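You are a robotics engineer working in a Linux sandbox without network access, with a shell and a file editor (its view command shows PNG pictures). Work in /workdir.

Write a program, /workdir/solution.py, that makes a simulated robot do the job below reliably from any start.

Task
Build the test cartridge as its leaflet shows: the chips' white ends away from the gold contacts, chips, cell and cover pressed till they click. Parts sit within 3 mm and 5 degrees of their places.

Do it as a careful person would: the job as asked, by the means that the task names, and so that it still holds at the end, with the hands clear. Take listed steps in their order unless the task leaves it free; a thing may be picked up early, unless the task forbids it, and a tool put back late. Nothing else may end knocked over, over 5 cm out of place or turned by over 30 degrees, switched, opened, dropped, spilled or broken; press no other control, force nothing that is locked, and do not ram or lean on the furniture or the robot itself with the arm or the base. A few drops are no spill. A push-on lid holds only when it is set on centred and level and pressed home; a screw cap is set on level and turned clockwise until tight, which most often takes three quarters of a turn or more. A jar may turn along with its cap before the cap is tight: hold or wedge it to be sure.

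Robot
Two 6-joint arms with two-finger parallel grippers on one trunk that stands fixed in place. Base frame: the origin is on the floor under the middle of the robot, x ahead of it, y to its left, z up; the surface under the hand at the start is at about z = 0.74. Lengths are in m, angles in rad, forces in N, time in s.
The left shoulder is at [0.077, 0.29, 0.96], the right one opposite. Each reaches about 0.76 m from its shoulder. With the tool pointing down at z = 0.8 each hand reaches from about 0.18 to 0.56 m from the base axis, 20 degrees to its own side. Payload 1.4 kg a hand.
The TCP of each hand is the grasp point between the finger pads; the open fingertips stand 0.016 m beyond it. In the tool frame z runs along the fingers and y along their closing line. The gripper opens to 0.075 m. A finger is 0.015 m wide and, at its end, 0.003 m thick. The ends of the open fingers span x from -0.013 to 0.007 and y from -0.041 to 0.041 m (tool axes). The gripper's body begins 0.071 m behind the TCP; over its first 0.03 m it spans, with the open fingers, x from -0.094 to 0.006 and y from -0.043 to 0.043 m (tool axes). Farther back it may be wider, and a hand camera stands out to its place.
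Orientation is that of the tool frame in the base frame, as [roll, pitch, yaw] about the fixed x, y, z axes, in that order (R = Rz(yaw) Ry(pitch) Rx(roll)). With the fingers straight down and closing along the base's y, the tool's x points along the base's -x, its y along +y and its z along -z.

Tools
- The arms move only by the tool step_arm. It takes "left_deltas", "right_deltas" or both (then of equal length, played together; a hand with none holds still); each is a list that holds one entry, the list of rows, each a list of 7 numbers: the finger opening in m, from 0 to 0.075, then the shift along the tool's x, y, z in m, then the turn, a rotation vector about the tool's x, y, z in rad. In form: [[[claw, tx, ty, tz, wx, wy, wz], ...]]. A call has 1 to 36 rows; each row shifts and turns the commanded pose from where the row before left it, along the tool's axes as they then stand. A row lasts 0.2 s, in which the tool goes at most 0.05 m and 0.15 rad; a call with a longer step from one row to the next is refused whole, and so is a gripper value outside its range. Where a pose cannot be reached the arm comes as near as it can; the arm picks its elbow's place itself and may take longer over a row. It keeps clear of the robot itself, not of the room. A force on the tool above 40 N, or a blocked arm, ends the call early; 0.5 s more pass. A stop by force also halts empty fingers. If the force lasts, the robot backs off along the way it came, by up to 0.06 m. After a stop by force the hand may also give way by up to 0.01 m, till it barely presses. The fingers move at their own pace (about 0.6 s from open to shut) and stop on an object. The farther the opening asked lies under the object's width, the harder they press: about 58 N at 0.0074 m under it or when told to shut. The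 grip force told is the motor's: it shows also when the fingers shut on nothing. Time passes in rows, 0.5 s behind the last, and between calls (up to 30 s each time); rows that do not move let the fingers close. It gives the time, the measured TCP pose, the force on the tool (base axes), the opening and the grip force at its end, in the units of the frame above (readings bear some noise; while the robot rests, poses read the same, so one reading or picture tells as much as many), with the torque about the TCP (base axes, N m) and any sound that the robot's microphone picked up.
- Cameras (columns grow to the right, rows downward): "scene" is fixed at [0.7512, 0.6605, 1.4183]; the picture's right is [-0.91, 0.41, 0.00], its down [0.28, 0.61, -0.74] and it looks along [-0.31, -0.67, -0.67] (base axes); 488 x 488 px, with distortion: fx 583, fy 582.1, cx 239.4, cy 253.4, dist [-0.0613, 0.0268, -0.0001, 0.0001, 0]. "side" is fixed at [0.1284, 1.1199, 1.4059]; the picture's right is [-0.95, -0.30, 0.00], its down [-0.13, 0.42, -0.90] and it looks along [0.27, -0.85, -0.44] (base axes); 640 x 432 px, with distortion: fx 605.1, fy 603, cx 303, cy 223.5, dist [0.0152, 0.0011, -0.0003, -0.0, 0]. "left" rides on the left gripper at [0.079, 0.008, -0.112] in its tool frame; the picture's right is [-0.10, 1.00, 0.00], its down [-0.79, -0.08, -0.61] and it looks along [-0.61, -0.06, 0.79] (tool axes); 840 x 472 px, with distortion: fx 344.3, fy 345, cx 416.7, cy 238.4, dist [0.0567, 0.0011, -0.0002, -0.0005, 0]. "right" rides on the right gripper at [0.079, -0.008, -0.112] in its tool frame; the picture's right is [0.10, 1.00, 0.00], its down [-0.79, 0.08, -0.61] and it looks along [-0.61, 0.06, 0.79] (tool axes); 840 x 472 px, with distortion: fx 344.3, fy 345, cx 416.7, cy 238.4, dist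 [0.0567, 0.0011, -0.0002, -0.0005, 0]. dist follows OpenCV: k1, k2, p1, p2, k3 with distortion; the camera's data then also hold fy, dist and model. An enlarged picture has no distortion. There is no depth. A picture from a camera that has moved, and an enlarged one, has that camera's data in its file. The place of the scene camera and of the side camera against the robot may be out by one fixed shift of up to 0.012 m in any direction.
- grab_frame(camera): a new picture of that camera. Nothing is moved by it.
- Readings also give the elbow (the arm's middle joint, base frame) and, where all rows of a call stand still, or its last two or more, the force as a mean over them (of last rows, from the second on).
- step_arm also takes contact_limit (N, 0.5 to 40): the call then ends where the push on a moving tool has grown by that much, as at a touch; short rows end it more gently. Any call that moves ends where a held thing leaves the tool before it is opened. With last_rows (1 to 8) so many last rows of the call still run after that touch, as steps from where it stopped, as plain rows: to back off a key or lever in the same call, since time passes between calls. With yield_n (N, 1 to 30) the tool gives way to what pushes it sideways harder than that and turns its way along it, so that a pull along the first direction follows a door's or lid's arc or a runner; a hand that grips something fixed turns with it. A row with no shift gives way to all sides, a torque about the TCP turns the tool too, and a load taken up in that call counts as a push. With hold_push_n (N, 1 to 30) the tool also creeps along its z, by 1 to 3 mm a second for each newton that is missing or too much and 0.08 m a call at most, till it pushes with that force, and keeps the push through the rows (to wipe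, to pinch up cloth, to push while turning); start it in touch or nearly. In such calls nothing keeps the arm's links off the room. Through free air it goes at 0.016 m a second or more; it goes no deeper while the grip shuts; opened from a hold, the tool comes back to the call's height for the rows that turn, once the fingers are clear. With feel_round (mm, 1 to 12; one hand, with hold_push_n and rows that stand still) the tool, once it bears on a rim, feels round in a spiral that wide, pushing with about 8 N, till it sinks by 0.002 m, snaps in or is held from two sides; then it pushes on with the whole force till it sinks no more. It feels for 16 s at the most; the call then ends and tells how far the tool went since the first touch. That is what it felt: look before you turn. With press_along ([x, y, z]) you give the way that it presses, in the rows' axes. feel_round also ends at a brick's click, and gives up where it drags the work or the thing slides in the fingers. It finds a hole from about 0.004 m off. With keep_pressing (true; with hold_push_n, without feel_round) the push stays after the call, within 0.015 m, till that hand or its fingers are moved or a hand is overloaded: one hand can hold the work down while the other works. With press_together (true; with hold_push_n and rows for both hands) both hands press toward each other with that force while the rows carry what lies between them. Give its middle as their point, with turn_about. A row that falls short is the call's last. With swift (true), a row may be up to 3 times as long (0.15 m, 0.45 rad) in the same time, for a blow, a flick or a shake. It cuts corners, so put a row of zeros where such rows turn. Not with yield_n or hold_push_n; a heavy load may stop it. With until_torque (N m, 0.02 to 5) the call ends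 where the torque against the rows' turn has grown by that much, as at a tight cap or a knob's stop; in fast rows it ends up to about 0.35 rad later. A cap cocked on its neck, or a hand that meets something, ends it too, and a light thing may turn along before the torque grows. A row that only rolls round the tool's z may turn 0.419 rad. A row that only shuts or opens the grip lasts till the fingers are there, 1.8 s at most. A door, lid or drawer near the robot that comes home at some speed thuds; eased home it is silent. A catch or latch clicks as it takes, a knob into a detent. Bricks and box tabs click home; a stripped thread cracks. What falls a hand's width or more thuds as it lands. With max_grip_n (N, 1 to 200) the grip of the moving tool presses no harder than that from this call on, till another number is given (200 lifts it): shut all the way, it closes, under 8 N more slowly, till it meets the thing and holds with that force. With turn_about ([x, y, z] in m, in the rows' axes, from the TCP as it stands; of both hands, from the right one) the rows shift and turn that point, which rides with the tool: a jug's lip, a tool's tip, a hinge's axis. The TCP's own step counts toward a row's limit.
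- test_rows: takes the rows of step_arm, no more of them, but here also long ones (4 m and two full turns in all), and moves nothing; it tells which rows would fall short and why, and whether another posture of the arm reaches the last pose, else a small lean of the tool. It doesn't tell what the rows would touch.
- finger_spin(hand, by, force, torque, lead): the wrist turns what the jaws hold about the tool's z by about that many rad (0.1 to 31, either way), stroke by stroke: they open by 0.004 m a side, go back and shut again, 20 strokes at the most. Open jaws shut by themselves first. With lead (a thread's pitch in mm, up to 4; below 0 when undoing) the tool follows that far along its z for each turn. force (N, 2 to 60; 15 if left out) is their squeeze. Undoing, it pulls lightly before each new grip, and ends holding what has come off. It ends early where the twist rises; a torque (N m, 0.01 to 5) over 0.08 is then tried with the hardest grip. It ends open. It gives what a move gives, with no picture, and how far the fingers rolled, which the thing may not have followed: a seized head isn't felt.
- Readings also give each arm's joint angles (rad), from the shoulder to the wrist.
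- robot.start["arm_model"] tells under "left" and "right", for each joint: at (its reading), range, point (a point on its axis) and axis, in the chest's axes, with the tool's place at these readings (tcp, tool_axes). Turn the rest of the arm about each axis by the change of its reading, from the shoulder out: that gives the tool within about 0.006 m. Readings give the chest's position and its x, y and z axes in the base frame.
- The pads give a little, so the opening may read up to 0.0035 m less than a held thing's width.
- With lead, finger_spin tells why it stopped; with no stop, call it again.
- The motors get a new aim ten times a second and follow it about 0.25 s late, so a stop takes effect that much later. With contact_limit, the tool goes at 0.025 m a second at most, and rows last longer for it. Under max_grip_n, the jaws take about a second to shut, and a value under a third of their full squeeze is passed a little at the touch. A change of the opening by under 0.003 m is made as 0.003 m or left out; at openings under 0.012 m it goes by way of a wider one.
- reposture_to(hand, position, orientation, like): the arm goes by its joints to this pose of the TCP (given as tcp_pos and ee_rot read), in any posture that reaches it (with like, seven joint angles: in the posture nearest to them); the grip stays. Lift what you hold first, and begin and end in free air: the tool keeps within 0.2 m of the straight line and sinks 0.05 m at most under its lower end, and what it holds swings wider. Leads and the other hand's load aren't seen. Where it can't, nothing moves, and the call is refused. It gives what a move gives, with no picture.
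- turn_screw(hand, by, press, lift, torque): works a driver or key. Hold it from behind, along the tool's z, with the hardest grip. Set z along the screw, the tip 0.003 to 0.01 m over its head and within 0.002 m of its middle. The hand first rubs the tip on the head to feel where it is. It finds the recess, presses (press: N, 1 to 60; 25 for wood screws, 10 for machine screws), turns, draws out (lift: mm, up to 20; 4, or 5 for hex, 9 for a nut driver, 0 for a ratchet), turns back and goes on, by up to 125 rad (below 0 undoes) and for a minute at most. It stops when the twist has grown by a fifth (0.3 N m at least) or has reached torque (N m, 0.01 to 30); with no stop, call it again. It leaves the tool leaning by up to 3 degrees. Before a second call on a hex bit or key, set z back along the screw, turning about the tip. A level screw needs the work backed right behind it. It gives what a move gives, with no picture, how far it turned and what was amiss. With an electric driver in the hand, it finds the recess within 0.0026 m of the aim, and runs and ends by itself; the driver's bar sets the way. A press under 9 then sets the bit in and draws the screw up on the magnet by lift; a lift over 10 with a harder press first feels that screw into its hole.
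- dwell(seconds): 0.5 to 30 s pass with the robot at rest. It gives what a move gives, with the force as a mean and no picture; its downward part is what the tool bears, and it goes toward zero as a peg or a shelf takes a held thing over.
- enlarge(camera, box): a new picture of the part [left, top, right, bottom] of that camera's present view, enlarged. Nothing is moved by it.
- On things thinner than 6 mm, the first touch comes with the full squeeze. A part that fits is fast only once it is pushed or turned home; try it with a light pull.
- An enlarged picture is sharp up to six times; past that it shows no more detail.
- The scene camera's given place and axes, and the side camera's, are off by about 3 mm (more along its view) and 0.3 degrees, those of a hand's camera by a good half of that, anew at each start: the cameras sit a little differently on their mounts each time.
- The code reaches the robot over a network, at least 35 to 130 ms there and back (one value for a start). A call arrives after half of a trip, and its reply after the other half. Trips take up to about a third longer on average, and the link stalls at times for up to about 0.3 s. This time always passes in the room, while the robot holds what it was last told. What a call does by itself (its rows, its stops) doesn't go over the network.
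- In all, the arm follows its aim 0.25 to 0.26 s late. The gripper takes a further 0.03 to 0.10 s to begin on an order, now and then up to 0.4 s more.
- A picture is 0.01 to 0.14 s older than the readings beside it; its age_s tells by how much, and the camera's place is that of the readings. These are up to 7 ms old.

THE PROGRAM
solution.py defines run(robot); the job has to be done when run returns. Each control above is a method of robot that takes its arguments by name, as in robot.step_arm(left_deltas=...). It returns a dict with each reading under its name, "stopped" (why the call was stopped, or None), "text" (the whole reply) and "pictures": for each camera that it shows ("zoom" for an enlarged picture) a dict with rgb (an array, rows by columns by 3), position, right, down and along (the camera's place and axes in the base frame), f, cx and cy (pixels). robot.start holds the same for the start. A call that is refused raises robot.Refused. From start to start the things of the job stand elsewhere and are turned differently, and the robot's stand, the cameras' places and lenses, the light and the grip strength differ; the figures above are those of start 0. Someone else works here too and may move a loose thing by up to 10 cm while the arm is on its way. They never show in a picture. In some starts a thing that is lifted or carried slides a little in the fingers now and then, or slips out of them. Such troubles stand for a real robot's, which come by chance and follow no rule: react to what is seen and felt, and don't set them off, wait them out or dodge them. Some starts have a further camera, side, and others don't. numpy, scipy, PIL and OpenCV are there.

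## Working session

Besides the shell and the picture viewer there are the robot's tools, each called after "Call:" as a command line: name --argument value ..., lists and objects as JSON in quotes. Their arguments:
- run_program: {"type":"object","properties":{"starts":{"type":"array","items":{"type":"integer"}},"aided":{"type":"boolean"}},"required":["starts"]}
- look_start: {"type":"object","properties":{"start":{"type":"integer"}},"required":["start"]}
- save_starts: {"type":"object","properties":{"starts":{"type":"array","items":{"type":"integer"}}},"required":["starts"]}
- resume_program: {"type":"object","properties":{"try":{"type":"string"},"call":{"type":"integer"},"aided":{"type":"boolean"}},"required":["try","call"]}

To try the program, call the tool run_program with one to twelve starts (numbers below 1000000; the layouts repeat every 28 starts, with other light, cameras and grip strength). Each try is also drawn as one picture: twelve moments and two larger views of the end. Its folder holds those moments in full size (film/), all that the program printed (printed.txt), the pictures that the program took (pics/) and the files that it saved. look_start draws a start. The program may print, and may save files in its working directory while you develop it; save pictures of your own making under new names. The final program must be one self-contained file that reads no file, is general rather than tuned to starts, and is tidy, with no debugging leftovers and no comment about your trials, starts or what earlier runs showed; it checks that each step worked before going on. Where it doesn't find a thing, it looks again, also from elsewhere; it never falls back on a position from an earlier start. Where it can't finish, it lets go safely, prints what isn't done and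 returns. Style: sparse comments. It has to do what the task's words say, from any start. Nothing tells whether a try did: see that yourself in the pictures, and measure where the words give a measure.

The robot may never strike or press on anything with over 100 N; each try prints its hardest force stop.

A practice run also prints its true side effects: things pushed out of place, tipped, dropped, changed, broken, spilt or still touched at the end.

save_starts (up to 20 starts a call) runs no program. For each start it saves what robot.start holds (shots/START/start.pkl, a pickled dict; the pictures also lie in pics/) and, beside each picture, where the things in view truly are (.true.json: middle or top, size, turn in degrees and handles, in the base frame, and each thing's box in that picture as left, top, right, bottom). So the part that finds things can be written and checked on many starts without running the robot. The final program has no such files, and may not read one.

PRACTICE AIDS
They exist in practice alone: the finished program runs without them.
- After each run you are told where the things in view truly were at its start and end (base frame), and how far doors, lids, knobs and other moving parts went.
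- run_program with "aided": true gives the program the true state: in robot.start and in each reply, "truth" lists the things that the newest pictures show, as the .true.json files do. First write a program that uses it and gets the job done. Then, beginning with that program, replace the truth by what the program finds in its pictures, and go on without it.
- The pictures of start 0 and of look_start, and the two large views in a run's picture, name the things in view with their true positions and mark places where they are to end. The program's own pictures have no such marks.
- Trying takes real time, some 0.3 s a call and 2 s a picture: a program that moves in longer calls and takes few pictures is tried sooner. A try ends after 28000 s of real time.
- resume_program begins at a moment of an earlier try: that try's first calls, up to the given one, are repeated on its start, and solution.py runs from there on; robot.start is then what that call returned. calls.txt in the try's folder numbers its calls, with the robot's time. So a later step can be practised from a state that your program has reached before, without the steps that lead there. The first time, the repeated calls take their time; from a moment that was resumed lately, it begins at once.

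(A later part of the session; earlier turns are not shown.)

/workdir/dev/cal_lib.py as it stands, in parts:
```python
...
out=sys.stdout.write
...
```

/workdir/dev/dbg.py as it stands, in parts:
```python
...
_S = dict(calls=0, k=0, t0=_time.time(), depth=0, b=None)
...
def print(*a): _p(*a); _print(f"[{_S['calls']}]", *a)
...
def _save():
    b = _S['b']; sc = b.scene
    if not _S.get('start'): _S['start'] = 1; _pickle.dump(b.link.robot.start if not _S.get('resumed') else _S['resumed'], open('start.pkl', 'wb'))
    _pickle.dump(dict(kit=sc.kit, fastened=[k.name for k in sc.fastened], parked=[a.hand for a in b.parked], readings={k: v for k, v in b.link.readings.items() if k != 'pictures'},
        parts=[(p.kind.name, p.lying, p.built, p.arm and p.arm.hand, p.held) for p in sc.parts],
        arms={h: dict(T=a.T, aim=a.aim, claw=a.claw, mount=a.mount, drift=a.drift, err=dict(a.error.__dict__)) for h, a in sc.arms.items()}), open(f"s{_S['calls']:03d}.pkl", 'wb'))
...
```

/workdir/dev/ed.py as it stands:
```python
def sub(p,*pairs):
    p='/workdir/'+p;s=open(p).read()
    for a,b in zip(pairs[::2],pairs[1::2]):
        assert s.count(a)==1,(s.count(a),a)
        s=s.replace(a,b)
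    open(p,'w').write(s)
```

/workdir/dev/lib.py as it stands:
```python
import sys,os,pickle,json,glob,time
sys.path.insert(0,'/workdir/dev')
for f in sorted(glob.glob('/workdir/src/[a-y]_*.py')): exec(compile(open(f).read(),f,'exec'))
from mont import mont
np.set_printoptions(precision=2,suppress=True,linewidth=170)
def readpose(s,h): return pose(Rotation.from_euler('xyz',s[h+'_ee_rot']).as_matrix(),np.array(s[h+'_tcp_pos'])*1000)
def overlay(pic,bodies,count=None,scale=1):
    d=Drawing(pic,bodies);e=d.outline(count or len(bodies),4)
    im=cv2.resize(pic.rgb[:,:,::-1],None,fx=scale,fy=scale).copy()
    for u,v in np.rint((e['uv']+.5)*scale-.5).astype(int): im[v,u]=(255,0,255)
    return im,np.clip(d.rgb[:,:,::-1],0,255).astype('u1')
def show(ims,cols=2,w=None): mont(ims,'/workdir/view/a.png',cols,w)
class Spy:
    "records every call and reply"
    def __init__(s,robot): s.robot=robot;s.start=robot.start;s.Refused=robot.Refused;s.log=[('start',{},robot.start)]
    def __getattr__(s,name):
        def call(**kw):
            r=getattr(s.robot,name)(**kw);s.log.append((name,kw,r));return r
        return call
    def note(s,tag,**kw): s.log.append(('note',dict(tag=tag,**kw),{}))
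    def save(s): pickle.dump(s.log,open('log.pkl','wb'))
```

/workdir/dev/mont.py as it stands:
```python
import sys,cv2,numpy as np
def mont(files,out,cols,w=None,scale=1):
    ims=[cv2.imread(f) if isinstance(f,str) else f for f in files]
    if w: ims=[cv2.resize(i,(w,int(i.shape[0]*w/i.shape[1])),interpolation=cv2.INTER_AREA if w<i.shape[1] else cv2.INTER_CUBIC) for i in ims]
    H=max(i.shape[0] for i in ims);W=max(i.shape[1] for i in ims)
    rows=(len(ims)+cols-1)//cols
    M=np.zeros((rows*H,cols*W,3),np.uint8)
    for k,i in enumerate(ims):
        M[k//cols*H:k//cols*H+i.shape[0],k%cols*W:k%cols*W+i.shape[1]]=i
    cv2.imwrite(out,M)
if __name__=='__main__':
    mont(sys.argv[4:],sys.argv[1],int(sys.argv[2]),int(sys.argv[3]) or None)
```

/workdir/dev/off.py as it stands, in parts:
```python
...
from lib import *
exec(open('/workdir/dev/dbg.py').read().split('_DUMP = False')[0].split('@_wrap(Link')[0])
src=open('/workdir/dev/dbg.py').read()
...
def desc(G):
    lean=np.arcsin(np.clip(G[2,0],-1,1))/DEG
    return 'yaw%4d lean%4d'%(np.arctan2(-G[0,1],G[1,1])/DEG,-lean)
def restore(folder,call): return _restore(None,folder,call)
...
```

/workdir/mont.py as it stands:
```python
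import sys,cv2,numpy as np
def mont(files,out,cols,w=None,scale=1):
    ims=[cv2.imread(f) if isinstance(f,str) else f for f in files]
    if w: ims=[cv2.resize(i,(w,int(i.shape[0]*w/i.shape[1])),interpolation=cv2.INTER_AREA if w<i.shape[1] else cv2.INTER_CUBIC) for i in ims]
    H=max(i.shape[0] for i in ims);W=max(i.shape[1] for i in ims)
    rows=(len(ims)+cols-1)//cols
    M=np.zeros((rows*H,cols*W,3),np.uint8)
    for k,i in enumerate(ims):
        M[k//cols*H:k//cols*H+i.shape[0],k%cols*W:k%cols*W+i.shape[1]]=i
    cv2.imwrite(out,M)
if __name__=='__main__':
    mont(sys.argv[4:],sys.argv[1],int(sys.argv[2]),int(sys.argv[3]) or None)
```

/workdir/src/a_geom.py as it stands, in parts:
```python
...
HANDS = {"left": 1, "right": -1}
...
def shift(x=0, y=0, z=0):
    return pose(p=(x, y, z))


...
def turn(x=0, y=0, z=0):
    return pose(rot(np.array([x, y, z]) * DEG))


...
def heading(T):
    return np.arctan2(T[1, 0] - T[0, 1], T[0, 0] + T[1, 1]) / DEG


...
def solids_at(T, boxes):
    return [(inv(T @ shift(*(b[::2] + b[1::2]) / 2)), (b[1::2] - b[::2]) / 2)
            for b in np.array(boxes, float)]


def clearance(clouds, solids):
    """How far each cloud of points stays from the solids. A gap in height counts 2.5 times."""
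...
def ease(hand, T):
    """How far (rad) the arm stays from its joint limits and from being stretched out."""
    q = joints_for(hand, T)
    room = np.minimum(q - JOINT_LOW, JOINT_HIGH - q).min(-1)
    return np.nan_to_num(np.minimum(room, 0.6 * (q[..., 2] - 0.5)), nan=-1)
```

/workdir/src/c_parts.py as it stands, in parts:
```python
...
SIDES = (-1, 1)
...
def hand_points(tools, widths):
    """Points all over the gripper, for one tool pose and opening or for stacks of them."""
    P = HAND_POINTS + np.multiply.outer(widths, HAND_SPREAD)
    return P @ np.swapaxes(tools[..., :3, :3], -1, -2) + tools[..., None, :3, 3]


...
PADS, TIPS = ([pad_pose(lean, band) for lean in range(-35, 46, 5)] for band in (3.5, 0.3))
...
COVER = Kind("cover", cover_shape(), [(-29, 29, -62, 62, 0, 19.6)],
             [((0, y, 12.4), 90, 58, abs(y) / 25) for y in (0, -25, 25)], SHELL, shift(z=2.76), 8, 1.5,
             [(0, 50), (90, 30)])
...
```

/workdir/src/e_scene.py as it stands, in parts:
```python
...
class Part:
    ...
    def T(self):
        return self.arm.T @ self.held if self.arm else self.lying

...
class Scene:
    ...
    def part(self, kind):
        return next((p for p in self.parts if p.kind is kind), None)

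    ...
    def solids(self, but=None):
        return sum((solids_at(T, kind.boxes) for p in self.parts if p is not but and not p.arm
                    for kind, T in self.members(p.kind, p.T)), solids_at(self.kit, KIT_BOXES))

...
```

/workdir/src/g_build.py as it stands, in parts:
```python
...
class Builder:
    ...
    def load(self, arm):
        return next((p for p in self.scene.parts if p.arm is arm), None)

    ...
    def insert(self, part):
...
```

```bash
cd /workdir && python mont.py view/a.png 3 560 runs/025_start3/o26[68]_*.jpg runs/025_start3/o330_*.jpg runs/025_start7/o282_*.jpg; grep -E "^27[3-7] " runs/025_start7/calls.txt | cut -c1-200; grep -B3 -A8 PRESS runs/025_start[48]/log.txt | cut -c13-230
```

```text
273 294.4 s enlarge
274 301.7 s step_arm
275 302.8 s step_arm
276 306.1 s step_arm
277 307.1 s step_arm
rt4/log.txt-[111]   misfit [0.2 5.1 0.4] [-0.   0.1  5.1  0.4  0.1  0.3]
rt4/log.txt-[119]   bear False [-3.  2.  5.] [ 4. -3. 11.] [ 3. -1. 15.] [-0.  1. 19.] [-1. -0. 23.] [-4.  3. 26.] [-4.  2. 29.] grip 51 [502.2  20.1 784.6] yaw 1 tilt 160
rt4/log.txt-[122] misfit [0.8 2.4 0.9] [ 0.8  0.   2.4  0.5 -0.7  0. ]
rt4/log.txt:[122] PRESS memory chip [505.5  20.4 762.3] yaw 0 tilt 1 t=138 real=290
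rt4/log.txt-[130]   home 3 [1.5 0.5 3.2] [-0.8  1.3 -1.8] [ 0.2 -0.4  0.7 -0.2  0.1  0.1] look 0.81
rt4/log.txt-[134]   *** heard: snap
rt4/log.txt-[135]   bear True [-0.  1.  2.] [ 5. -3. 10.] [ 2. -1. 14.] [ 4. -1. 14.] grip 0 [505.1  20.1 789.1] yaw -90 tilt 160
rt4/log.txt-[137] PICK program chip [559.7 290.9 751.2] yaw -167 tilt 0 t=155 real=312
rt4/log.txt-[141]   close left w 36.5 [559.1 288.7 773.4] yaw 104 tilt 170
rt4/log.txt-[143]   home 1  [-0.   1.2  1.5 -0.2  0.3  0.1] look 0.94
rt4/log.txt-[146]   gripped 35.4 [-0.2  1.   0.  -0.3  0.5  0.1]
rt4/log.txt-[148] INSERT program chip [558.1 289.6 764.3] yaw -167 tilt 1 t=170 real=329

rt8/log.txt-[168]   bear False [-5. -3.  5.] [ 1.  3. 11.] [-0.  1. 15.] [-1.  1. 17.] [-2.  0. 19.] [-3. -1. 21.] [-5. -3. 25.] [-6. -2. 28.] grip 56 [517.9  18.4 785.1] yaw -1 tilt 150
rt8/log.txt-[171]   find memory chip True [-0.4 -0.7 -0.5  0.1 -6.6 -0.2] 0.94 226
rt8/log.txt-[171] misfit [0.9 2.6 7.2] [ 0.7 -0.   2.6  0.1 -7.2 -0.3]
rt8/log.txt:[171] PRESS memory chip [519.7  18.1 762.5] yaw -1 tilt 7 t=196 real=383
rt8/log.txt-[178]   home 2 [0.6 0.1 4. ] [ 0.1 -0.2 -0.4 -0.1  0.   0.2] look 0.81
rt8/log.txt-[185]   *** heard: snap
rt8/log.txt-[186]   bear True [ 8. -3.  4.] [ 3. -1. 14.] [ 2. -0. 16.] [ 1. -0. 19.] [-1.  1. 22.] [-5.  3. 26.] [ 0.  4. 25.] grip 0 [519.1  20.1 789.7] yaw -90 tilt 155
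rt8/log.txt-[188]   find memory chip True [-0.4  0.1 -2.5 -0.2  7.1  0.4] 0.95 302
rt8/log.txt-[188] PICK logic chip [ 484.6 -105.3  758.1] yaw -1 tilt 0 t=219 real=417
rt8/log.txt-[192]   close right w 26.4 [ 484.  -108.4  780.4] yaw 90 tilt 155
rt8/log.txt-[194]   home 1  [-0.   0.7  2.6  0.4  0.1  0.3] look 0.80
rt8/log.txt-[197]   gripped 25.4 [ 0.7  0.7 -0.9 -0.2  0.2  0.3]

rt8/log.txt-[210]   misfit [0.4 4.8 0.6] [ 0.3 -0.1  4.8 -0.5 -0.2 -0.3]
rt8/log.txt-[218]   bear False [-0.  0.  5.] [ 5.  3. 10.] [ 1.  0. 16.] [-0.  0. 18.] [-1. -2. 22.] [-1. -2. 25.] [-2. -4. 27.] grip 43 [518.7  -1.9 784.4] yaw 90 tilt 155
rt8/log.txt-[221] misfit [0.4 2.3 0.7] [ 0.4  0.   2.3  0.3  0.6 -0.4]
rt8/log.txt:[221] PRESS logic chip [519.3  -0.3 762.2] yaw -1 tilt 1 t=256 real=492
rt8/log.txt-[227]   home 2 [-1.4  0.9  2.1] [ 0.8 -0.   1.   0.1  0.  -0.1] look 0.77
rt8/log.txt-[234]   *** heard: snap
rt8/log.txt-[235]   bear True [-0. -0.  2.] [4. 2. 9.] [ 5.  2. 11.] [-7. -3. 14.] [ 2. -1. 17.] [ 1. -1. 20.] [-2. -3. 21.] grip 0 [519.6  -4.7 788.3] yaw 90 tilt 150
rt8/log.txt-[237] PICK coin cell [ 484.4 -175.6  761.2] yaw -0 tilt 1 t=272 real=514
rt8/log.txt-[240]   close right w 24.6 [ 483.5 -178.6  779.3] yaw 90 tilt 155
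rt8/log.txt-[242]   home 1  [-0.1  1.   2.1 -0.4 -0.  -0.1] look 0.83
rt8/log.txt-[247]   gripped 23.5 [ 0.3  1.  -1.1 -0.2 -0.3 -0. ]
rt8/log.txt-[249] INSERT coin cell [ 482.4 -175.3  775.1] yaw 1 tilt 4 t=282 real=528
```

View /workdir/view/a.png

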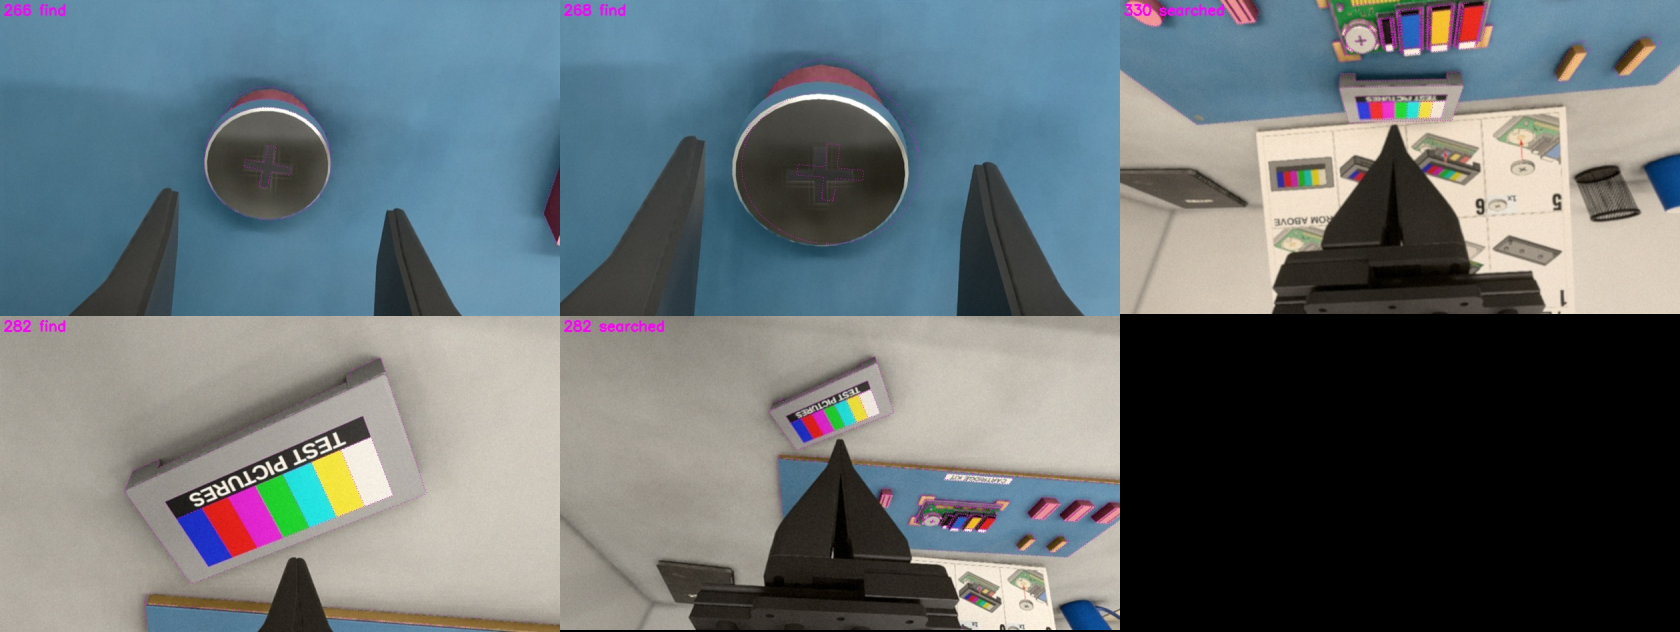

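```bash
cd /tmp; cat /workdir/src/a_geom.py | sed -n '85,162p'; cat > c12.py <<'E'
import sys; sys.path.insert(0,'/workdir/dev')
from cal_lib import *
b=restore('025_start3',324); S=b.scene; part=S.part(COVER); k=part.kind
out(f"kit {S.kit[:3,3]} {heading(S.kit):.1f} cover {part.T[:3,3]} drift {[a.drift for a in b.arms.values()]}\n")
for h in HANDS:
    G=part.T@k.grips; e=S.arms[h].ease(G); e2=S.arms[h].ease(shift(z=25)@G); down=-G[:,2,2]
    P=hand_points(G,k.widths+10); c=clearance(P,S.solids(part)); own=clearance(P,solids_at(part.T,k.boxes))
    ok=np.flatnonzero((down>.5)&(own>-1.5)&(c>-3))
    for i in ok[np.argsort(-np.minimum(e,e2)[ok])][:6]: out(f"{h} {desc(G[i])} {G[i,:3,3]} ease {e[i]:.3f} {e2[i]:.3f} down {down[i]:.2f} clear {c[i]:.1f} own {own[i]:.1f}\n")
E
python c12.py
```

```text
    n = max(1, int(np.ceil(max(norm(d[:3]) / step, norm(d[3:]) / angle))))
    return [nudged(A, d * k / n) for k in range(1, n + 1)]


# ---------------------------------------------------------------- boxes

def lattice(box, step):
    """Points through a box (x0, x1, y0, y1, z0, z1), its corners among them."""
    axes = [np.linspace(a, b, int(np.ceil((b - a) / step)) + 1) for a, b in np.reshape(box, (3, 2))]
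    return np.array(list(itertools.product(*axes)))


def solids_at(T, boxes):
    return [(inv(T @ shift(*(b[::2] + b[1::2]) / 2)), (b[1::2] - b[::2]) / 2)
            for b in np.array(boxes, float)]


def clearance(clouds, solids):
    """How far each cloud of points stays from the solids. A gap in height counts 2.5 times."""
    P = np.moveaxis(clouds, -1, 0).reshape(3, -1).astype("f4")
    least = np.full(P.shape[1], 99, "f4")
    for T, half in solids:
        x, y, z = np.abs(T[:3, :3].astype("f4") @ P + T[:3, 3:].astype("f4")) - half[:, None].astype("f4")
        least = np.minimum(least, np.maximum(np.maximum(x, y), 2.5 * z))
    return least.reshape(clouds.shape[:-1]).min(-1)


# ---------------------------------------------------------------- arm kinematics

JOINT_LOW = np.array([-2.583, -1.536, 0.035, -1.536, 0.035, -2.059])
JOINT_HIGH = np.array([3.019, 2.059, 3.054, 1.536, 3.107, 2.059])
JOINT_ZERO = np.array([0, 0, np.pi / 2, np.pi / 2, np.pi / 2, 0])
WRIST = np.array([-44, 0, -166.3, 1])  # in the tool's frame


def forward(hand, q):
    """The tool's pose, and a point and the axis of each joint."""
    s = HANDS[hand]
    points = np.array([[60, 0, 960], [80, 0, 960], [80, 0, 1224], [325, 0, 1284],
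                       [325, 0, 1210], [325, 0, 1210]]) + [0, 300.0 * s, 0]
    axes = np.array([[0, 0, -s], [0, 1, 0], [0, 1, 0], [0, 1, 0], [s, 0, 0], [0, 0, s]], float)
    T, P, A = np.eye(4), [], []
    for p, a, angle in zip(points, axes, q - JOINT_ZERO):
        P.append(apply(T, p))
        A.append(T[:3, :3] @ a)
        R = rot(a * angle)
        T = T @ pose(R, p - R @ p)
    return T @ tool_pose((281, 300 * s, 1043.7)), np.array(P), np.array(A)


def joints_for(hand, T):
    """Joint angles for one tool pose or a stack of them; NaN where it is out of reach."""
    s = HANDS[hand]
    x, y, z = T[..., :3, 0], T[..., :3, 1], T[..., :3, 2]
    w = T[..., :3, :] @ WRIST - [60, 300 * s, 960]
    swing = np.arctan2(w[..., 1], w[..., 0])
    across = np.stack([-np.sin(swing), np.cos(swing), 0 * swing], -1)
    pitch = np.arctan2(-z[..., 0] * np.cos(swing) - z[..., 1] * np.sin(swing), -z[..., 2])
    side = np.arcsin(np.clip((z * across).sum(-1), -1, 1))
    spin = np.arctan2(-(x * across).sum(-1), (y * across).sum(-1))
    out = np.hypot(w[..., 0], w[..., 1]) - 20 + 74 * np.sin(pitch)
    up = w[..., 2] + 74 * np.cos(pitch)
    upper, fore = 264, np.hypot(245, 60)
    c = (out ** 2 + up ** 2 - upper ** 2 - fore ** 2) / (2 * upper * fore)
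    bend = np.arccos(np.where(np.abs(c) < 1, c, np.nan))
    q2 = np.arctan2(out, up) - np.arctan2(fore * np.sin(bend), upper + fore * np.cos(bend))
    q3 = bend + np.arctan2(60, 245)
    q4 = (pitch - q2 - q3) % (2 * np.pi) - np.pi
    return np.stack([-s * swing, q2, q3, q4, np.pi / 2 + s * side, s * spin], -1)


def ease(hand, T):
    """How far (rad) the arm stays from its joint limits and from being stretched out."""
    q = joints_for(hand, T)
    room = np.minimum(q - JOINT_LOW, JOINT_HIGH - q).min(-1)
    return np.nan_to_num(np.minimum(room, 0.6 * (q[..., 2] - 0.5)), nan=-1)

Traceback (most recent call last):
  File "/tmp/c12.py", line 3, in <module>
    b=restore('025_start3',324); S=b.scene; part=S.part(COVER); k=part.kind
                                                                  ^^^^^^^^^
AttributeError: 'NoneType' object has no attribute 'kind'
```

```bash
cd /tmp; sed -i 's/part=S.part(COVER);/part=Part(COVER,shift(614.4,62.9,751.5)@turn(z=-5)); S.parts.append(part);/' c12.py; python c12.py; cd /workdir; python - <<'E'
import sys; sys.path.insert(0,'dev')
from ed import sub
sub('dev/dbg.py',"    b = _S['b']; sc = b.scene\n    if not _S.get('start')","    b = _S['b']; sc = b.scene\n    if _S.get('saved') == _S['calls']: return\n    _S['saved'] = _S['calls']\n    if not _S.get('start')")
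E
cat dev/plantest.py; python - <<'E'
import json,glob
for n in range(28):
    f=sorted(glob.glob(f'/workdir/shots/{n}/**/*scene*.true.json',recursive=True))[0]
    d=json.load(open(f)); d=d if isinstance(d,list) else d.get('things',d)
    print(n,[ (t['centre'][:2],t['yaw'],t['tilt']) for t in d if 'cover' in t['name']],[ (t['centre'][:2],t['yaw']) for t in d if 'leaflet' in t['name']],[t['centre'][:2] for t in d if 'cell' in t['name']])
E
```

```text
kit [540.88  77.65 751.  ] 0.1 cover [614.4  62.9 751.5] drift [array([15.83,  8.01, -2.46,  2.95, -0.12,  0.58]), array([16.35,  8.39,  1.93,  1.59, -1.25, -0.55])]
left yaw  85 lean -35 [614.66  65.83 775.49] ease -1.000 -1.000 down 0.82 clear 19.3 own 5.0
left yaw  85 lean -30 [614.63  65.58 775.8 ] ease -1.000 -1.000 down 0.87 clear 21.1 own 5.0
left yaw  85 lean -24 [614.59  65.12 775.98] ease -1.000 -1.000 down 0.91 clear 21.1 own 5.0
left yaw  85 lean -19 [614.56  64.76 776.03] ease -1.000 -1.000 down 0.94 clear 21.1 own 5.0
left yaw  85 lean -15 [614.55  64.63 775.96] ease -1.000 -1.000 down 0.97 clear 21.2 own 5.0
left yaw  85 lean -10 [614.52  64.22 775.76] ease -1.000 -1.000 down 0.98 clear 21.2 own 5.0
right yaw -95 lean -45 [610.88  22.67 770.44] ease -0.027 -0.027 down 0.71 clear -0.9 own 5.0
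right yaw -95 lean -45 [610.95  23.47 770.44] ease -0.029 -0.029 down 0.71 clear -0.9 own 5.0
right yaw -95 lean -45 [611.03  24.37 770.44] ease -0.031 -0.031 down 0.71 clear -0.9 own 5.0
right yaw -95 lean -45 [611.26  27.06 770.44] ease -0.036 -0.036 down 0.71 clear -0.9 own 5.0
right yaw -95 lean -30 [616.34  85.12 780.2 ] ease -1.000 -1.000 down 0.87 clear 24.0 own 5.0
right yaw -95 lean -24 [616.38  85.59 780.38] ease -1.000 -1.000 down 0.91 clear 25.2 own 5.0
from lib import *
def truth_of(n):
    out={}
    for f in glob.glob(f'/workdir/shots/{n}/pics/*.true.json'):
        for t in json.load(open(f))['things']: out[t['name']]=t
    return out
KINDS={'cartridge board':BOARD,'logic chip':LOGIC_CHIP,'coin cell':CELL,'cartridge cover':COVER,**{k.name:k for k in BIG_CHIPS}}
def truth_pose(t):
    k=KINDS[t['name']];c=np.array(t['centre'])*1000
    return shift(*c)@turn(z=t['yaw']+90)@turn(x=180 if t['tilt']>90 else 0)@shift(z=-k.top/2)
def truth_kit(t):
    c=np.array(t['coin cell']['centre'])*1000;return shift(c[0]+45,c[1]+195,751)
class Rob:
    def __init__(s,n): s.start=pickle.load(open(f'/workdir/shots/{n}/start.pkl','rb'))
def desc(G): 
    lean=np.arcsin(np.clip(G[2,0],-1,1))/DEG
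    return 'yaw%4d lean%4d'%(np.arctan2(-G[0,1],G[1,1])/DEG,-lean)
if __name__=='__main__':
  for n in map(int,sys.argv[1:]):
    t=truth_of(n);S=Scene(Link(Rob(n)));S.kit=truth_kit(t);pl=Planner(S)
    S.parts=[Part(SHELL,S.seat(SHELL))]+[Part(k,truth_pose(t[m])) for m,k in KINDS.items()]
    for step in STEPS[1:]:
        for k in step:
            t0=time.time();p=S.part(k);out='%2d %-13s'%(n,k.name)
            for it in range(3):
                tot=pl.pick(p);h=min(tot,key=lambda h:tot[h].min());g=tot[h].argmin()
                out+=' PICK %s %.1f w%d %s'%(h[0],tot[h][g],k.widths[g],desc(p.T@k.grips[g]))
                if not np.isfinite(tot[h][g]): out+=' FAIL';break
                a=S.arms[h];a.T=p.T@k.grips[g];S.link.readings[h+'_gripper_width']=(k.widths[g]-1)/1000;p.put(p.T,a)
                d=pl.seat_cost(h,p,pl.present_grip(p))[0];v,place=pl.place_to_lay(p)
                if not np.isfinite(min(d,v)):
                    h2=[x for x in HANDS if x!=h][0];H,g=pl.meeting(p,h2)
                    if H is None: out+=' NO MEETING';break
                    out+=' MEET %s'%apply(H,k.middle).astype(int);h=h2
                    a=S.arms[h];a.T=H@k.grips[g];S.link.readings[h+'_gripper_width']=(k.widths[g]-1)/1000;p.put(H,a)
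                    d=pl.seat_cost(h,p,pl.present_grip(p))[0];v,place=pl.place_to_lay(p)
                if d<v+4: out+=' SEAT %s %.1f w%d %s'%(h[0],d,k.widths[g],desc(S.seat(k)@k.grips[g]));break
                out+=' LAY %s %d'%(place[:2,3].astype(int),heading(place));p.put(place)
            p.put(S.seat(k));p.built=True
            if k.presses and np.isfinite(d): h,T,w=pl.press(p,a);out+=' PRESS %s %s s%d'%(h[0],desc(T),norm((T@WRIST-p.T[:,3])[:2]))
            print(out,'(%.1fs)'%(time.time()-t0),flush=True)
0 [([0.591, -0.155], -45.0, 0)] [] [[0.48, -0.175]]
1 [([0.59, -0.192], -130.0, 0)] [] [[0.48, -0.175]]
2 [([0.598, -0.049], 79.0, 0)] [] [[0.48, -0.225]]
3 [([0.598, 0.055], -96.0, 0)] [] [[0.48, -0.125]]
4 [([0.601, -0.135], 76.0, 0)] [] [[0.48, -0.175]]
5 [([0.523, -0.165], -90.0, 0)] [] [[0.43, -0.175]]
6 [([0.579, -0.192], -134.0, 0)] [] [[0.48, -0.175]]
7 [([0.566, -0.15], 55.0, 0)] [] [[0.48, -0.125]]
8 [([0.585, -0.126], -29.0, 0)] [] [[0.48, -0.175]]
9 [([0.576, -0.282], -80.0, 0)] [] [[0.48, -0.275]]
10 [([0.573, -0.165], -90.0, 0)] [] [[0.48, -0.175]]
11 [([0.582, -0.145], 32.0, 0)] [] [[0.48, -0.125]]
12 [([0.573, -0.115], -90.0, 0)] [] [[0.48, -0.125]]
13 [([0.591, -0.071], 134.0, 0)] [] [[0.48, -0.125]]
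14 [([0.573, -0.165], -90.0, 0)] [] [[0.48, -0.175]]
15 [([0.563, -0.148], 61.0, 0)] [] [[0.48, -0.175]]
16 [([0.557, 0.019], 80.0, 0)] [] [[0.43, -0.175]]
17 [([0.603, 0.012], -106.0, 0)] [] [[0.48, -0.075]]
18 [([0.6, 0.006], 96.0, 0)] [] [[0.48, -0.225]]
19 [([0.535, -0.174], 149.0, 0)] [([0.715, 0.02], -90.0)] [[0.43, -0.175]]
20 [([0.563, -0.223], -74.0, 0)] [] [[0.48, -0.275]]
21 [([0.523, -0.165], -90.0, 0)] [([0.71, -0.037], -96.0)] [[0.43, -0.175]]
22 [([0.593, -0.127], -113.0, 0)] [] [[0.48, -0.125]]
23 [([0.578, -0.291], 93.0, 0)] [] [[0.48, -0.275]]
24 [([0.6, -0.176], -97.0, 0)] [] [[0.48, -0.275]]
25 [([0.581, -0.107], 169.0, 0)] [] [[0.48, -0.175]]
26 [([0.525, -0.109], -21.0, 0)] [] [[0.43, -0.175]]
27 [([0.587, -0.181], 96.0, 0)] [] [[0.48, -0.175]]
```

```bash
cd /tmp; cat > c13.py <<'E'
import sys; sys.path.insert(0,'/workdir/dev')
from cal_lib import *
for (x,y,yaw) in ((598,-49,169),(598,55,-6),(603,12,-16),(600,6,186),(600,0,0),(620,0,0),(640,0,0)):
    T=shift(x,y,751)@turn(z=yaw); s=f'{x} {y} {yaw}: '
    for ys,skews,rolls in (((0,25),(0,),(0,)),((0,25,48),(0,),(0,)),((0,25,48),(0,10),(0,)),((0,25,48),(0,18),(0,)),((0,25,48),(0,),(0,5)),((0,25,48),(0,),(0,10)),((0,25,48),(0,15),(0,8))):
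        G=np.array([T@shift(0,a*yy,12.4)@turn(z=90+b*sk+fl)@turn(x=c*ro)@shift(z=-1.7)@pad for yy in ys for sk in skews for ro in rolls for a in SIDES for b in SIDES for c in SIDES for fl in (0,180) for pad in PADS])
        e=np.max([np.minimum(ease(h,G),ease(h,shift(z=25)@G)) for h in HANDS],0); k=e.argmax(); s+=f' {e[k]:5.2f} ({desc(G[k])[-3:]})'
    out(s+'\n')
E
python c13.py; grep -n "close .* w 58" /workdir/runs/022_start2/*.txt /workdir/runs/022_start2/printed.txt | head -3
```

```text
598 -49 169:   0.25 ( 45)  0.30 ( 45)  0.43 ( 45)  0.50 ( 45)  0.40 ( 44)  0.49 ( 44)  0.58 ( 44)
598 55 -6:  -0.09 (-35) -0.02 (-35)  0.19 ( 45)  0.29 ( 45)  0.15 ( 44)  0.28 ( 44)  0.38 ( 44)
603 12 -16:   0.21 ( 45)  0.30 ( 45)  0.40 ( 45)  0.46 ( 45)  0.39 ( 44)  0.46 ( 44)  0.52 ( 44)
600 6 186:   0.06 (-35)  0.11 (-35)  0.29 ( 45)  0.39 ( 45)  0.26 ( 44)  0.37 ( 44)  0.47 ( 44)
600 0 0:  -1.00 (-35) -1.00 (-35)  0.14 ( 45)  0.28 ( 45)  0.09 (-34)  0.25 ( 44)  0.39 ( 44)
620 0 0:  -1.00 (-35) -1.00 (-35)  0.01 (-35)  0.13 ( 45) -1.00 (-35)  0.07 ( 44)  0.28 ( 44)
640 0 0:  -1.00 (-35) -1.00 (-35) -1.00 (-35) -0.14 (-35) -1.00 (-35) -1.00 (-35)  0.13 ( 44)
/workdir/runs/022_start2/printed.txt:193:[456]   close right w 58 [597.  -76.2 775.6] yaw -101 tilt 160
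/workdir/runs/022_start2/printed.txt:198:[478]   close right w 58 [351.6 -67.3 763.7] yaw 89 tilt 160
/workdir/runs/022_start2/printed.txt:193:[456]   close right w 58 [597.  -76.2 775.6] yaw -101 tilt 160
```

```bash
cd /workdir && wc -l src/*.py && cat src/c_parts.py
```

```text
  162 src/a_geom.py
  336 src/b_vision.py
  269 src/c_parts.py
  195 src/d_arm.py
  350 src/e_scene.py
  198 src/f_plan.py
  420 src/g_build.py
 1930 total
# ---------------------------------------------------------------- the kit and its parts
# A part's origin is the middle of its underside. Built in, its x points away from the contacts.

BLACK, WHITE, GREY, TIN = (28, 22, 20), (240, 235, 225), (150, 145, 140), Shape.METAL
MAT, WOOD, PINK, GREEN = (85, 130, 165), (215, 160, 85), (225, 120, 130), (25, 135, 55)
GOLD, CREAM, SLATE, TINNED = (235, 180, 50), (225, 215, 195), (105, 100, 100), (170, 160, 148)
LABELS = {"program chip": (215, 30, 15), "picture chip": (235, 190, 25),
          "memory chip": (20, 80, 200)}
SIDES = (-1, 1)
QUADRANTS = list(itertools.product(SIDES, SIDES))
TABLE, LEAFLET_FOOT = -11, 125  # in the kit's frame: a height, and a distance behind its middle
FOAMS = [(-44.8, 124.8 + 54.9 * k, 18.7, 11.1) for k in range(3)] + [(-45, -125, 13.7, 7.3)]
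SOCKETS = [(45 - 23 * k, 19, 10.27, 7.62, 14) for k in range(3)] + [(-19.5, 13.9, 6.47, 3.81, 10)]


def kit_shape():
    s = Shape()
    s.patch(-900, 900, -1500, 1500, TABLE - 30, (200, 195, 185), 0.001)
    s.box(-100, 100, -280, 280, TABLE + 0.5, -1.3, (190, 145, 75), 0.3)
    s.box(-99.7, 99.7, -279.7, 279.7, -1.3, 0, MAT, 1)
    s.patch(-96.75, -85.6, -48.1, 48.1, 0.35, WHITE)
    s.ground()
    for x, y, length, width in FOAMS:
        s.box(x - length, x + length, y - width, y + width, 0, 12.1, PINK, 0.7)
        for row in np.array(SIDES) * (width - 3.48):
            s.patch(x + 1.4 - length, x - 1.4 + length, y + row - 0.8, y + row + 0.8, 12.12, (50, 10, 12))
    s.loft(ring(-45, -195, 9.6, 0, 16), ring(-45, -195, 9.6, 10, 16), PINK)
    for a, b in QUADRANTS:
        for x, y0, y1 in ((29.5, 48.35, 62.35), (15.45, 62.35, 69.45)):
            low, high = (rect(a * x - 15, a * 36.5 - 15, b * y0, b * y1, z) for z in (0, 2.35))
            s.walls(low, high, (95, 65, 30), 0.4)
            s.face(high, WOOD, 0.7)
    for b in SIDES:
        s.box(28, 68, 185 + b * 25, 185 + b * 35, 0, 12, WOOD, 0.1)
    return s.done()


def shell_shape():
    s = Shape()
    s.box(-29, 29, -62, 62, 0, 2.76, GREY)
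    rim = [rect(-x, x, -y, y, z) for x, y, z in (
        (26.4, 59.4, 2.76), (26.4, 59.4, 4.8), (25.7, 58.75, 7.15), (24.6, 57.6, 7.15),
        (24.6, 57.6, 2.76))]
    for low, high, weight in zip(rim, rim[1:], (0.3, 0.3, 0.5, 0.3)):
        s.walls(low, high, GREY, weight)
    for x, y in ((4, 33), (4, -10), (10, -42), (-19, 52), (-19, -52)):
        s.loft(ring(x, y, 4.2, 2.76), ring(x, y, 4.2, 7), GREY)
    for y in (-52, 52):
        s.walls(ring(-19, y, 2.23, 7), ring(-19, y, 2.23, 10.2), GREY)
        s.loft(ring(-19, y, 2.23, 10.2), ring(-19, y, 1.4, 13.2), GREY)
    return s.done()


def board_shape():
    s, floor, top = Shape(), 1.67, 7.33
    s.box(-25, 25, -58, 58, 0, floor, GREEN, 0.7)
    for y in (-52, 52):
        s.face(ring(-19, y, 2.55, floor + 0.02, 16), (20, 45, 60), 0.5)
    for y in range(-42, 43, 3):
        s.patch(-24.78, -18, y - 1.08, y + 1.08, floor + 0.1, GOLD, 0.5)
    for y, length, width, row, pins in SOCKETS:
        m = length - 0.77
        for border, colour in ((0.64, (205, 220, 195)), (0.41, GREEN)):
            a, b = length + border, width + border
            s.patch(4 - a, 4 + a, y - b, y + b, floor + 0.07 - border / 10, colour, 0.7)
        s.walls(*(rect(4 - length, 4 + length, y - width, y + width, z) for z in (floor, top)), SLATE)
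        s.patch(4 - m, 4 + m, y - row + 1.33, y + row - 1.33, top, SLATE, 0.5)
        for d in SIDES:
            c = y + d * row
            s.patch(4 + d * m, 4 + d * length, y - width, y + width, top, SLATE, 0.5)
            s.patch(4 - m, 4 + m, c + d * 1.33, y + d * width, top, SLATE, 0.5)
            neck, foot = (rect(4.84 - m, 3.16 + m, c - 0.49, c + 0.49, z)
                          for z in (top - 0.84, floor + 0.05))
            s.walls(rect(4 - m, 4 + m, c - 1.33, c + 1.33, top), neck, (85, 80, 80), 0.3)
            s.walls(neck, foot, BLACK)
            s.face(foot, BLACK)
            for x in 4 + (np.arange(pins) - (pins - 1) / 2) * 2.54:
                s.patch(x - 0.67, x + 0.67, c + d * 1.48, c + d * 2.32, top + 0.05, TINNED, 0.3)
    s.loft(ring(6, -42, 13.6, floor, 20), ring(6, -42, 13.6, 4.1, 20), CREAM)
    s.face(ring(6, -42, 4, 4.12, 20), GOLD)
    for angle in (55, 125, -55, -125):
        tab = [apply(shift(6, -42) @ turn(z=angle), rect(r, 15.05, -3.05, 3.05, z))
               for r, z in ((12.46, floor), (12.46, 6.14), (13.47, 7.69))]
        s.walls(tab[0], tab[1], CREAM, 0.3)
        s.loft(tab[1], tab[2], CREAM, 0.3)
    return s.done()


def chip_shape(label, length, width, row, pins):
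    s = Shape()
    s.box(-length, length, -width, width, 5.6, 9.6, BLACK, 0.8)
    s.patch(length - 6.75, length - 0.6, 0.35 - width, width - 0.35, 9.98, WHITE)
    if label:
        s.patch(-17.45, 10.24, -6.82, 6.82, 9.98, label)
    for x, d in itertools.product((np.arange(pins) - (pins - 1) / 2) * 2.54, SIDES):
        s.box(x - 0.75, x + 0.75, d * (row - 0.6), d * (row + 0.3), 5.17, 7.73, TIN, 0.4)
        s.box(x - 0.33, x + 0.33, d * (row - 0.29), d * (row + 0.29), 0, 5.17, TIN, 0.15)
    return s.done()


def cell_shape():
    """The bevels are left out: only their outer edges show for sure."""
    s = Shape()
    low, high = (ring(0, 0, 12.25, z, 32) for z in (0.83, 4.5))
    s.walls(low, high, TIN)
    s.face(high, (205, 200, 190))
    s.face(low[::-1], (205, 200, 190))
    s.patch(-4.52, 4.52, -0.83, 0.83, 4.94, (55, 48, 45))
    s.patch(-0.83, 0.83, -4.52, 4.52, 4.95, (55, 48, 45))
    return s.done()


def cover_shape():
    s = Shape()
    s.box(-29, 29, -62, 62, 10, 19.1, GREY, 0.7)
    s.box(27, 29, -62, 62, 0, 10, GREY, 0.3)
    for d in SIDES:
        s.box(-29, 27, d * 60, d * 62, 0, 10, GREY, 0.3)
        s.box(-29, -27, d * 48, d * 60, 0, 10, GREY, 0.3)
    s.patch(-16.9, -7, -48, 48, 19.66, BLACK)
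    bars = [(20, 30, 200), (220, 25, 20), (220, 25, 200), (25, 200, 35), (25, 205, 205),
            (230, 220, 25), WHITE]
    for y, colour in zip(np.arange(7) * 96 / 7 - 48, bars):
        s.patch(-7, 23, y, y + 96 / 7, 19.66, colour)
    return s.done()


KIT = kit_shape()
KIT_BOXES = [(-900, 900, -1500, 1500, -200, TABLE), (-100, 100, -280, 280, -50, 0),
             (-54.6, -35.4, -204.6, -185.4, -50, 10), (28, 68, 150, 160, -50, 12),
             (28, 68, 210, 220, -50, 12), (-51.4, 21.4, 48.3, 69.4, -50, 2.44),
             (-51.4, 21.4, -69.4, -48.3, -50, 2.44),
             *[(x - a, x + a, y - b, y + b, -50, 12.1) for x, y, a, b in FOAMS]]


# ---------------------------------------------------------------- the gripper

FINGER = np.array([(-94, 6.5, 32, -66), (-32.1, 6.5, 12.5, -25), (-26.6, 6, 7.66, -12.4),
                   (-5.9, 6.15, 2.75, 14.55)])  # sections: x from, x to, thickness, z
TIP = 15.5
EYE = np.array([79.0, 0, -112])


def finger_shape(d, weight):
    s = Shape()
    sections = [rect(x0, x1, 0, d * thick, z) for x0, x1, thick, z in FINGER]
    s.walls(sections[0], sections[1], BLACK, 0)
    s.walls(sections[1], sections[2], BLACK, weight)
    s.loft(sections[2], sections[3], BLACK, weight)
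    return s.done()


def palm_shape():
    s = Shape()
    s.box(-94, 8, -70, 70, -101, -62, BLACK, 0)
    return s.done()


def finger_points():
    points = []
    for z in (TIP, 14, 12, 9.5, 6.5, 3, -1, -6, -12, -19, -27, -38, -52, -66):
        x0, x1, thick = (np.interp(z, FINGER[:, 3], FINGER[:, k]) for k in range(3))
        points += itertools.product(np.linspace(x0, x1, 7), (0, thick), [z])
    return np.array(points)


PALM = palm_shape()
FINGERS = {(d, weight): finger_shape(d, weight) for d in SIDES for weight in (0, 1)}
HAND_POINTS = np.vstack([finger_points(), finger_points() * [1, -1, 1],
                         lattice((-94, 8, -45, 45, -101, -66), 35),
                         lattice((62, 96, -22, 22, -128, -96), 22),
                         lattice((-80, 10, -45, 45, -210, -130), 45)])
HAND_SPREAD = np.zeros_like(HAND_POINTS)
HAND_SPREAD[:2 * len(finger_points()), 1] = np.repeat([0.5, -0.5], len(finger_points()))


def finger_bodies(T, width, weight=0):
    return [(FINGERS[d, weight], T @ shift(y=d * width / 2)) for d in SIDES]


def hand_points(tools, widths):
    """Points all over the gripper, for one tool pose and opening or for stacks of them."""
    P = HAND_POINTS + np.multiply.outer(widths, HAND_SPREAD)
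    return P @ np.swapaxes(tools[..., :3, :3], -1, -2) + tools[..., None, :3, 3]


def pad_pose(lean, band):
    """The leaning tool whose lowest band of pad is centred over the origin and just reaches it."""
    x, z = np.meshgrid(np.arange(-27, 6.3, 0.25), np.arange(TIP, -12, -0.25))
    on_pad = x >= np.interp(z, FINGER[:, 3], FINGER[:, 0])
    T = tool_pose((0, 0, 0), 0, lean)
    P = apply(T, np.c_[x[on_pad], 0 * x[on_pad], z[on_pad]])
    low = P[:, 2].min()
    return shift(-P[P[:, 2] < low + band, 0].mean(), 0, -low) @ T


PADS, TIPS = ([pad_pose(lean, band) for lean in range(-35, 46, 5)] for band in (3.5, 0.3))


# ---------------------------------------------------------------- kinds of parts

UPRIGHT, UPSIDE_DOWN = [(0, 0)], [(180, 0)]
LEANING = [(25, 0), (-25, 0), (0, 20), (0, -20), (100, 0), (-100, 0)]
LEANING_OVER = [(155, 0), (180, 20), (115, 0), (90, 0)]


class Kind:
    """A sort of part.

    boxes: the room it takes. jaws: where it can be pinched, each (middle, yaw of the faces,
    width, cost). seat: its place, in the part that it goes on. hover: the height over that place
    at which it is clear. proud: how high it stays until it is pressed. presses: how the fingers
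    may stand on it for that, each (yaw, opening). rests: the rolls and pitches that it may lie
    in, likely ones first. homes: its places in the kit.
    """

    DEPTHS = ((4.4, 0), (1.7, 0.4), (0.8, 1), (0, 2))

    def __init__(self, name, shape, boxes, jaws, on, seat, hover, proud=0.0, presses=(),
                 rests=(UPRIGHT, UPSIDE_DOWN), homes=()):
        self.name, self.shape, self.boxes, self.on, self.seat = name, shape, boxes, on, seat
        self.hover, self.proud, self.presses = hover, proud, presses
        self.rests, self.homes = rests, homes
        low, high = np.min(boxes, 0)[::2], np.max(boxes, 0)[1::2]
        self.bounds = np.c_[low, high].ravel()
        self.corners = lattice(self.bounds, 1000)
        self.feet = self.corners[self.corners[:, 2] == 0]
        self.middle, self.radius, self.top = (low + high) / 2, norm(high - low) / 2, high[2]
        grips = [(shift(*middle) @ turn(z=yaw) @ turn(y=side) @ turn(z=flip) @ shift(z=-depth) @ pad,
                  width, cost + shallow)
                 for middle, yaw, width, cost in jaws for side in (0, 90, 180, 270)
                 for flip in (0, 180) for depth, shallow in self.DEPTHS for pad in PADS]
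        self.grips, self.widths, self.costs = map(np.array, zip(*grips))


def big_chip(name, label, y, rests):
    jaws = [((0, 0, 7.6), 90, 36.5, 0), ((0, 0, 7.6), 0, 15.8, 0),
            ((8, 0, 7.6), 0, 15.8, 1), ((-8, 0, 7.6), 0, 15.8, 1)]
    return Kind(name, chip_shape(label, 18.25, 7.14, 7.62, 14), [(-18.25, 18.25, -7.9, 7.9, 0, 10)],
                jaws, BOARD, shift(4, y, 1.9), 7.5, 3.4, [(90, 22)], rests)


SHELL = Kind("bottom shell", shell_shape(),
             [(-29, 29, -62, 62, 0, 2.76), (-26.4, 26.4, 57.6, 59.4, 0, 7.15),
              (-26.4, 26.4, -59.4, -57.6, 0, 7.15), (24.6, 26.4, -59.4, 59.4, 0, 7.15),
              (-26.4, -24.6, -59.4, 59.4, 0, 7.15), (-21.3, -16.7, 49.7, 54.3, 0, 13.2),
              (-21.3, -16.7, -54.3, -49.7, 0, 13.2)],
             [((0, 0, 2.4), 90, 58, 0)], None, shift(-15, 0, 0), 6, homes=[shift(-15, 0, 0)])
BOARD = Kind("board", board_shape(),
             [(-25, 25, -58, 58, 0, 1.67), (-15, 23, -11.3, 55.3, 0, 7.33),
              (-9.9, 17.9, -25.9, -13.1, 0, 7.33), (-7.6, 19.6, -55.6, -28.4, 0, 4.1),
              (-5.1, 17.1, -33.5, -27.9, 0, 7.69), (-5.1, 17.1, -56.1, -50.5, 0, 7.69)],
             [((4, -1, 5.6), 90, 38, 0), ((0, 0, 0.8), 90, 50, 4)], SHELL, shift(z=7), 9.5,
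             homes=[shift(48, 185, 12)])
BIG_CHIPS = [big_chip(name, label, socket[0], (UPRIGHT, LEANING))
             for (name, label), socket in zip(LABELS.items(), SOCKETS)]
UNREAD_CHIP = big_chip("big chip", None, SOCKETS[1][0], (UPSIDE_DOWN, LEANING_OVER))
LOGIC_CHIP = Kind("logic chip", chip_shape(None, 13.19, 3.34, 3.81, 10),
                  [(-13.2, 13.2, -4.1, 4.1, 0, 10)],
                  [((0, 0, 7.6), 0, 8.2, 0), ((0, 0, 7.6), 90, 26.4, 0)], BOARD, shift(4, -19.5, 1.9),
                  7.5, 3.4, [(90, 14)], (UPRIGHT + UPSIDE_DOWN, LEANING + LEANING_OVER),
                  [shift(-45, -125, 6.8)])
CELL = Kind("coin cell", cell_shape(), [(-12.3, 12.3, -12.3, 12.3, 0, 5)],
            [((0, 0, 3.2), yaw, 24.6, 0) for yaw in (0, 45, 90, 135)], BOARD, shift(6, -42, 4.1),
            6, 1.2, [(yaw, 12) for yaw in range(0, 180, 30)], homes=[shift(-45, -195, 10)])
COVER = Kind("cover", cover_shape(), [(-29, 29, -62, 62, 0, 19.6)],
             [((0, y, 12.4), 90, 58, abs(y) / 25) for y in (0, -25, 25)], SHELL, shift(z=2.76), 8, 1.5,
             [(0, 50), (90, 30)])
STEPS = [[SHELL], [BOARD], BIG_CHIPS, [LOGIC_CHIP], [CELL], [COVER]]
```

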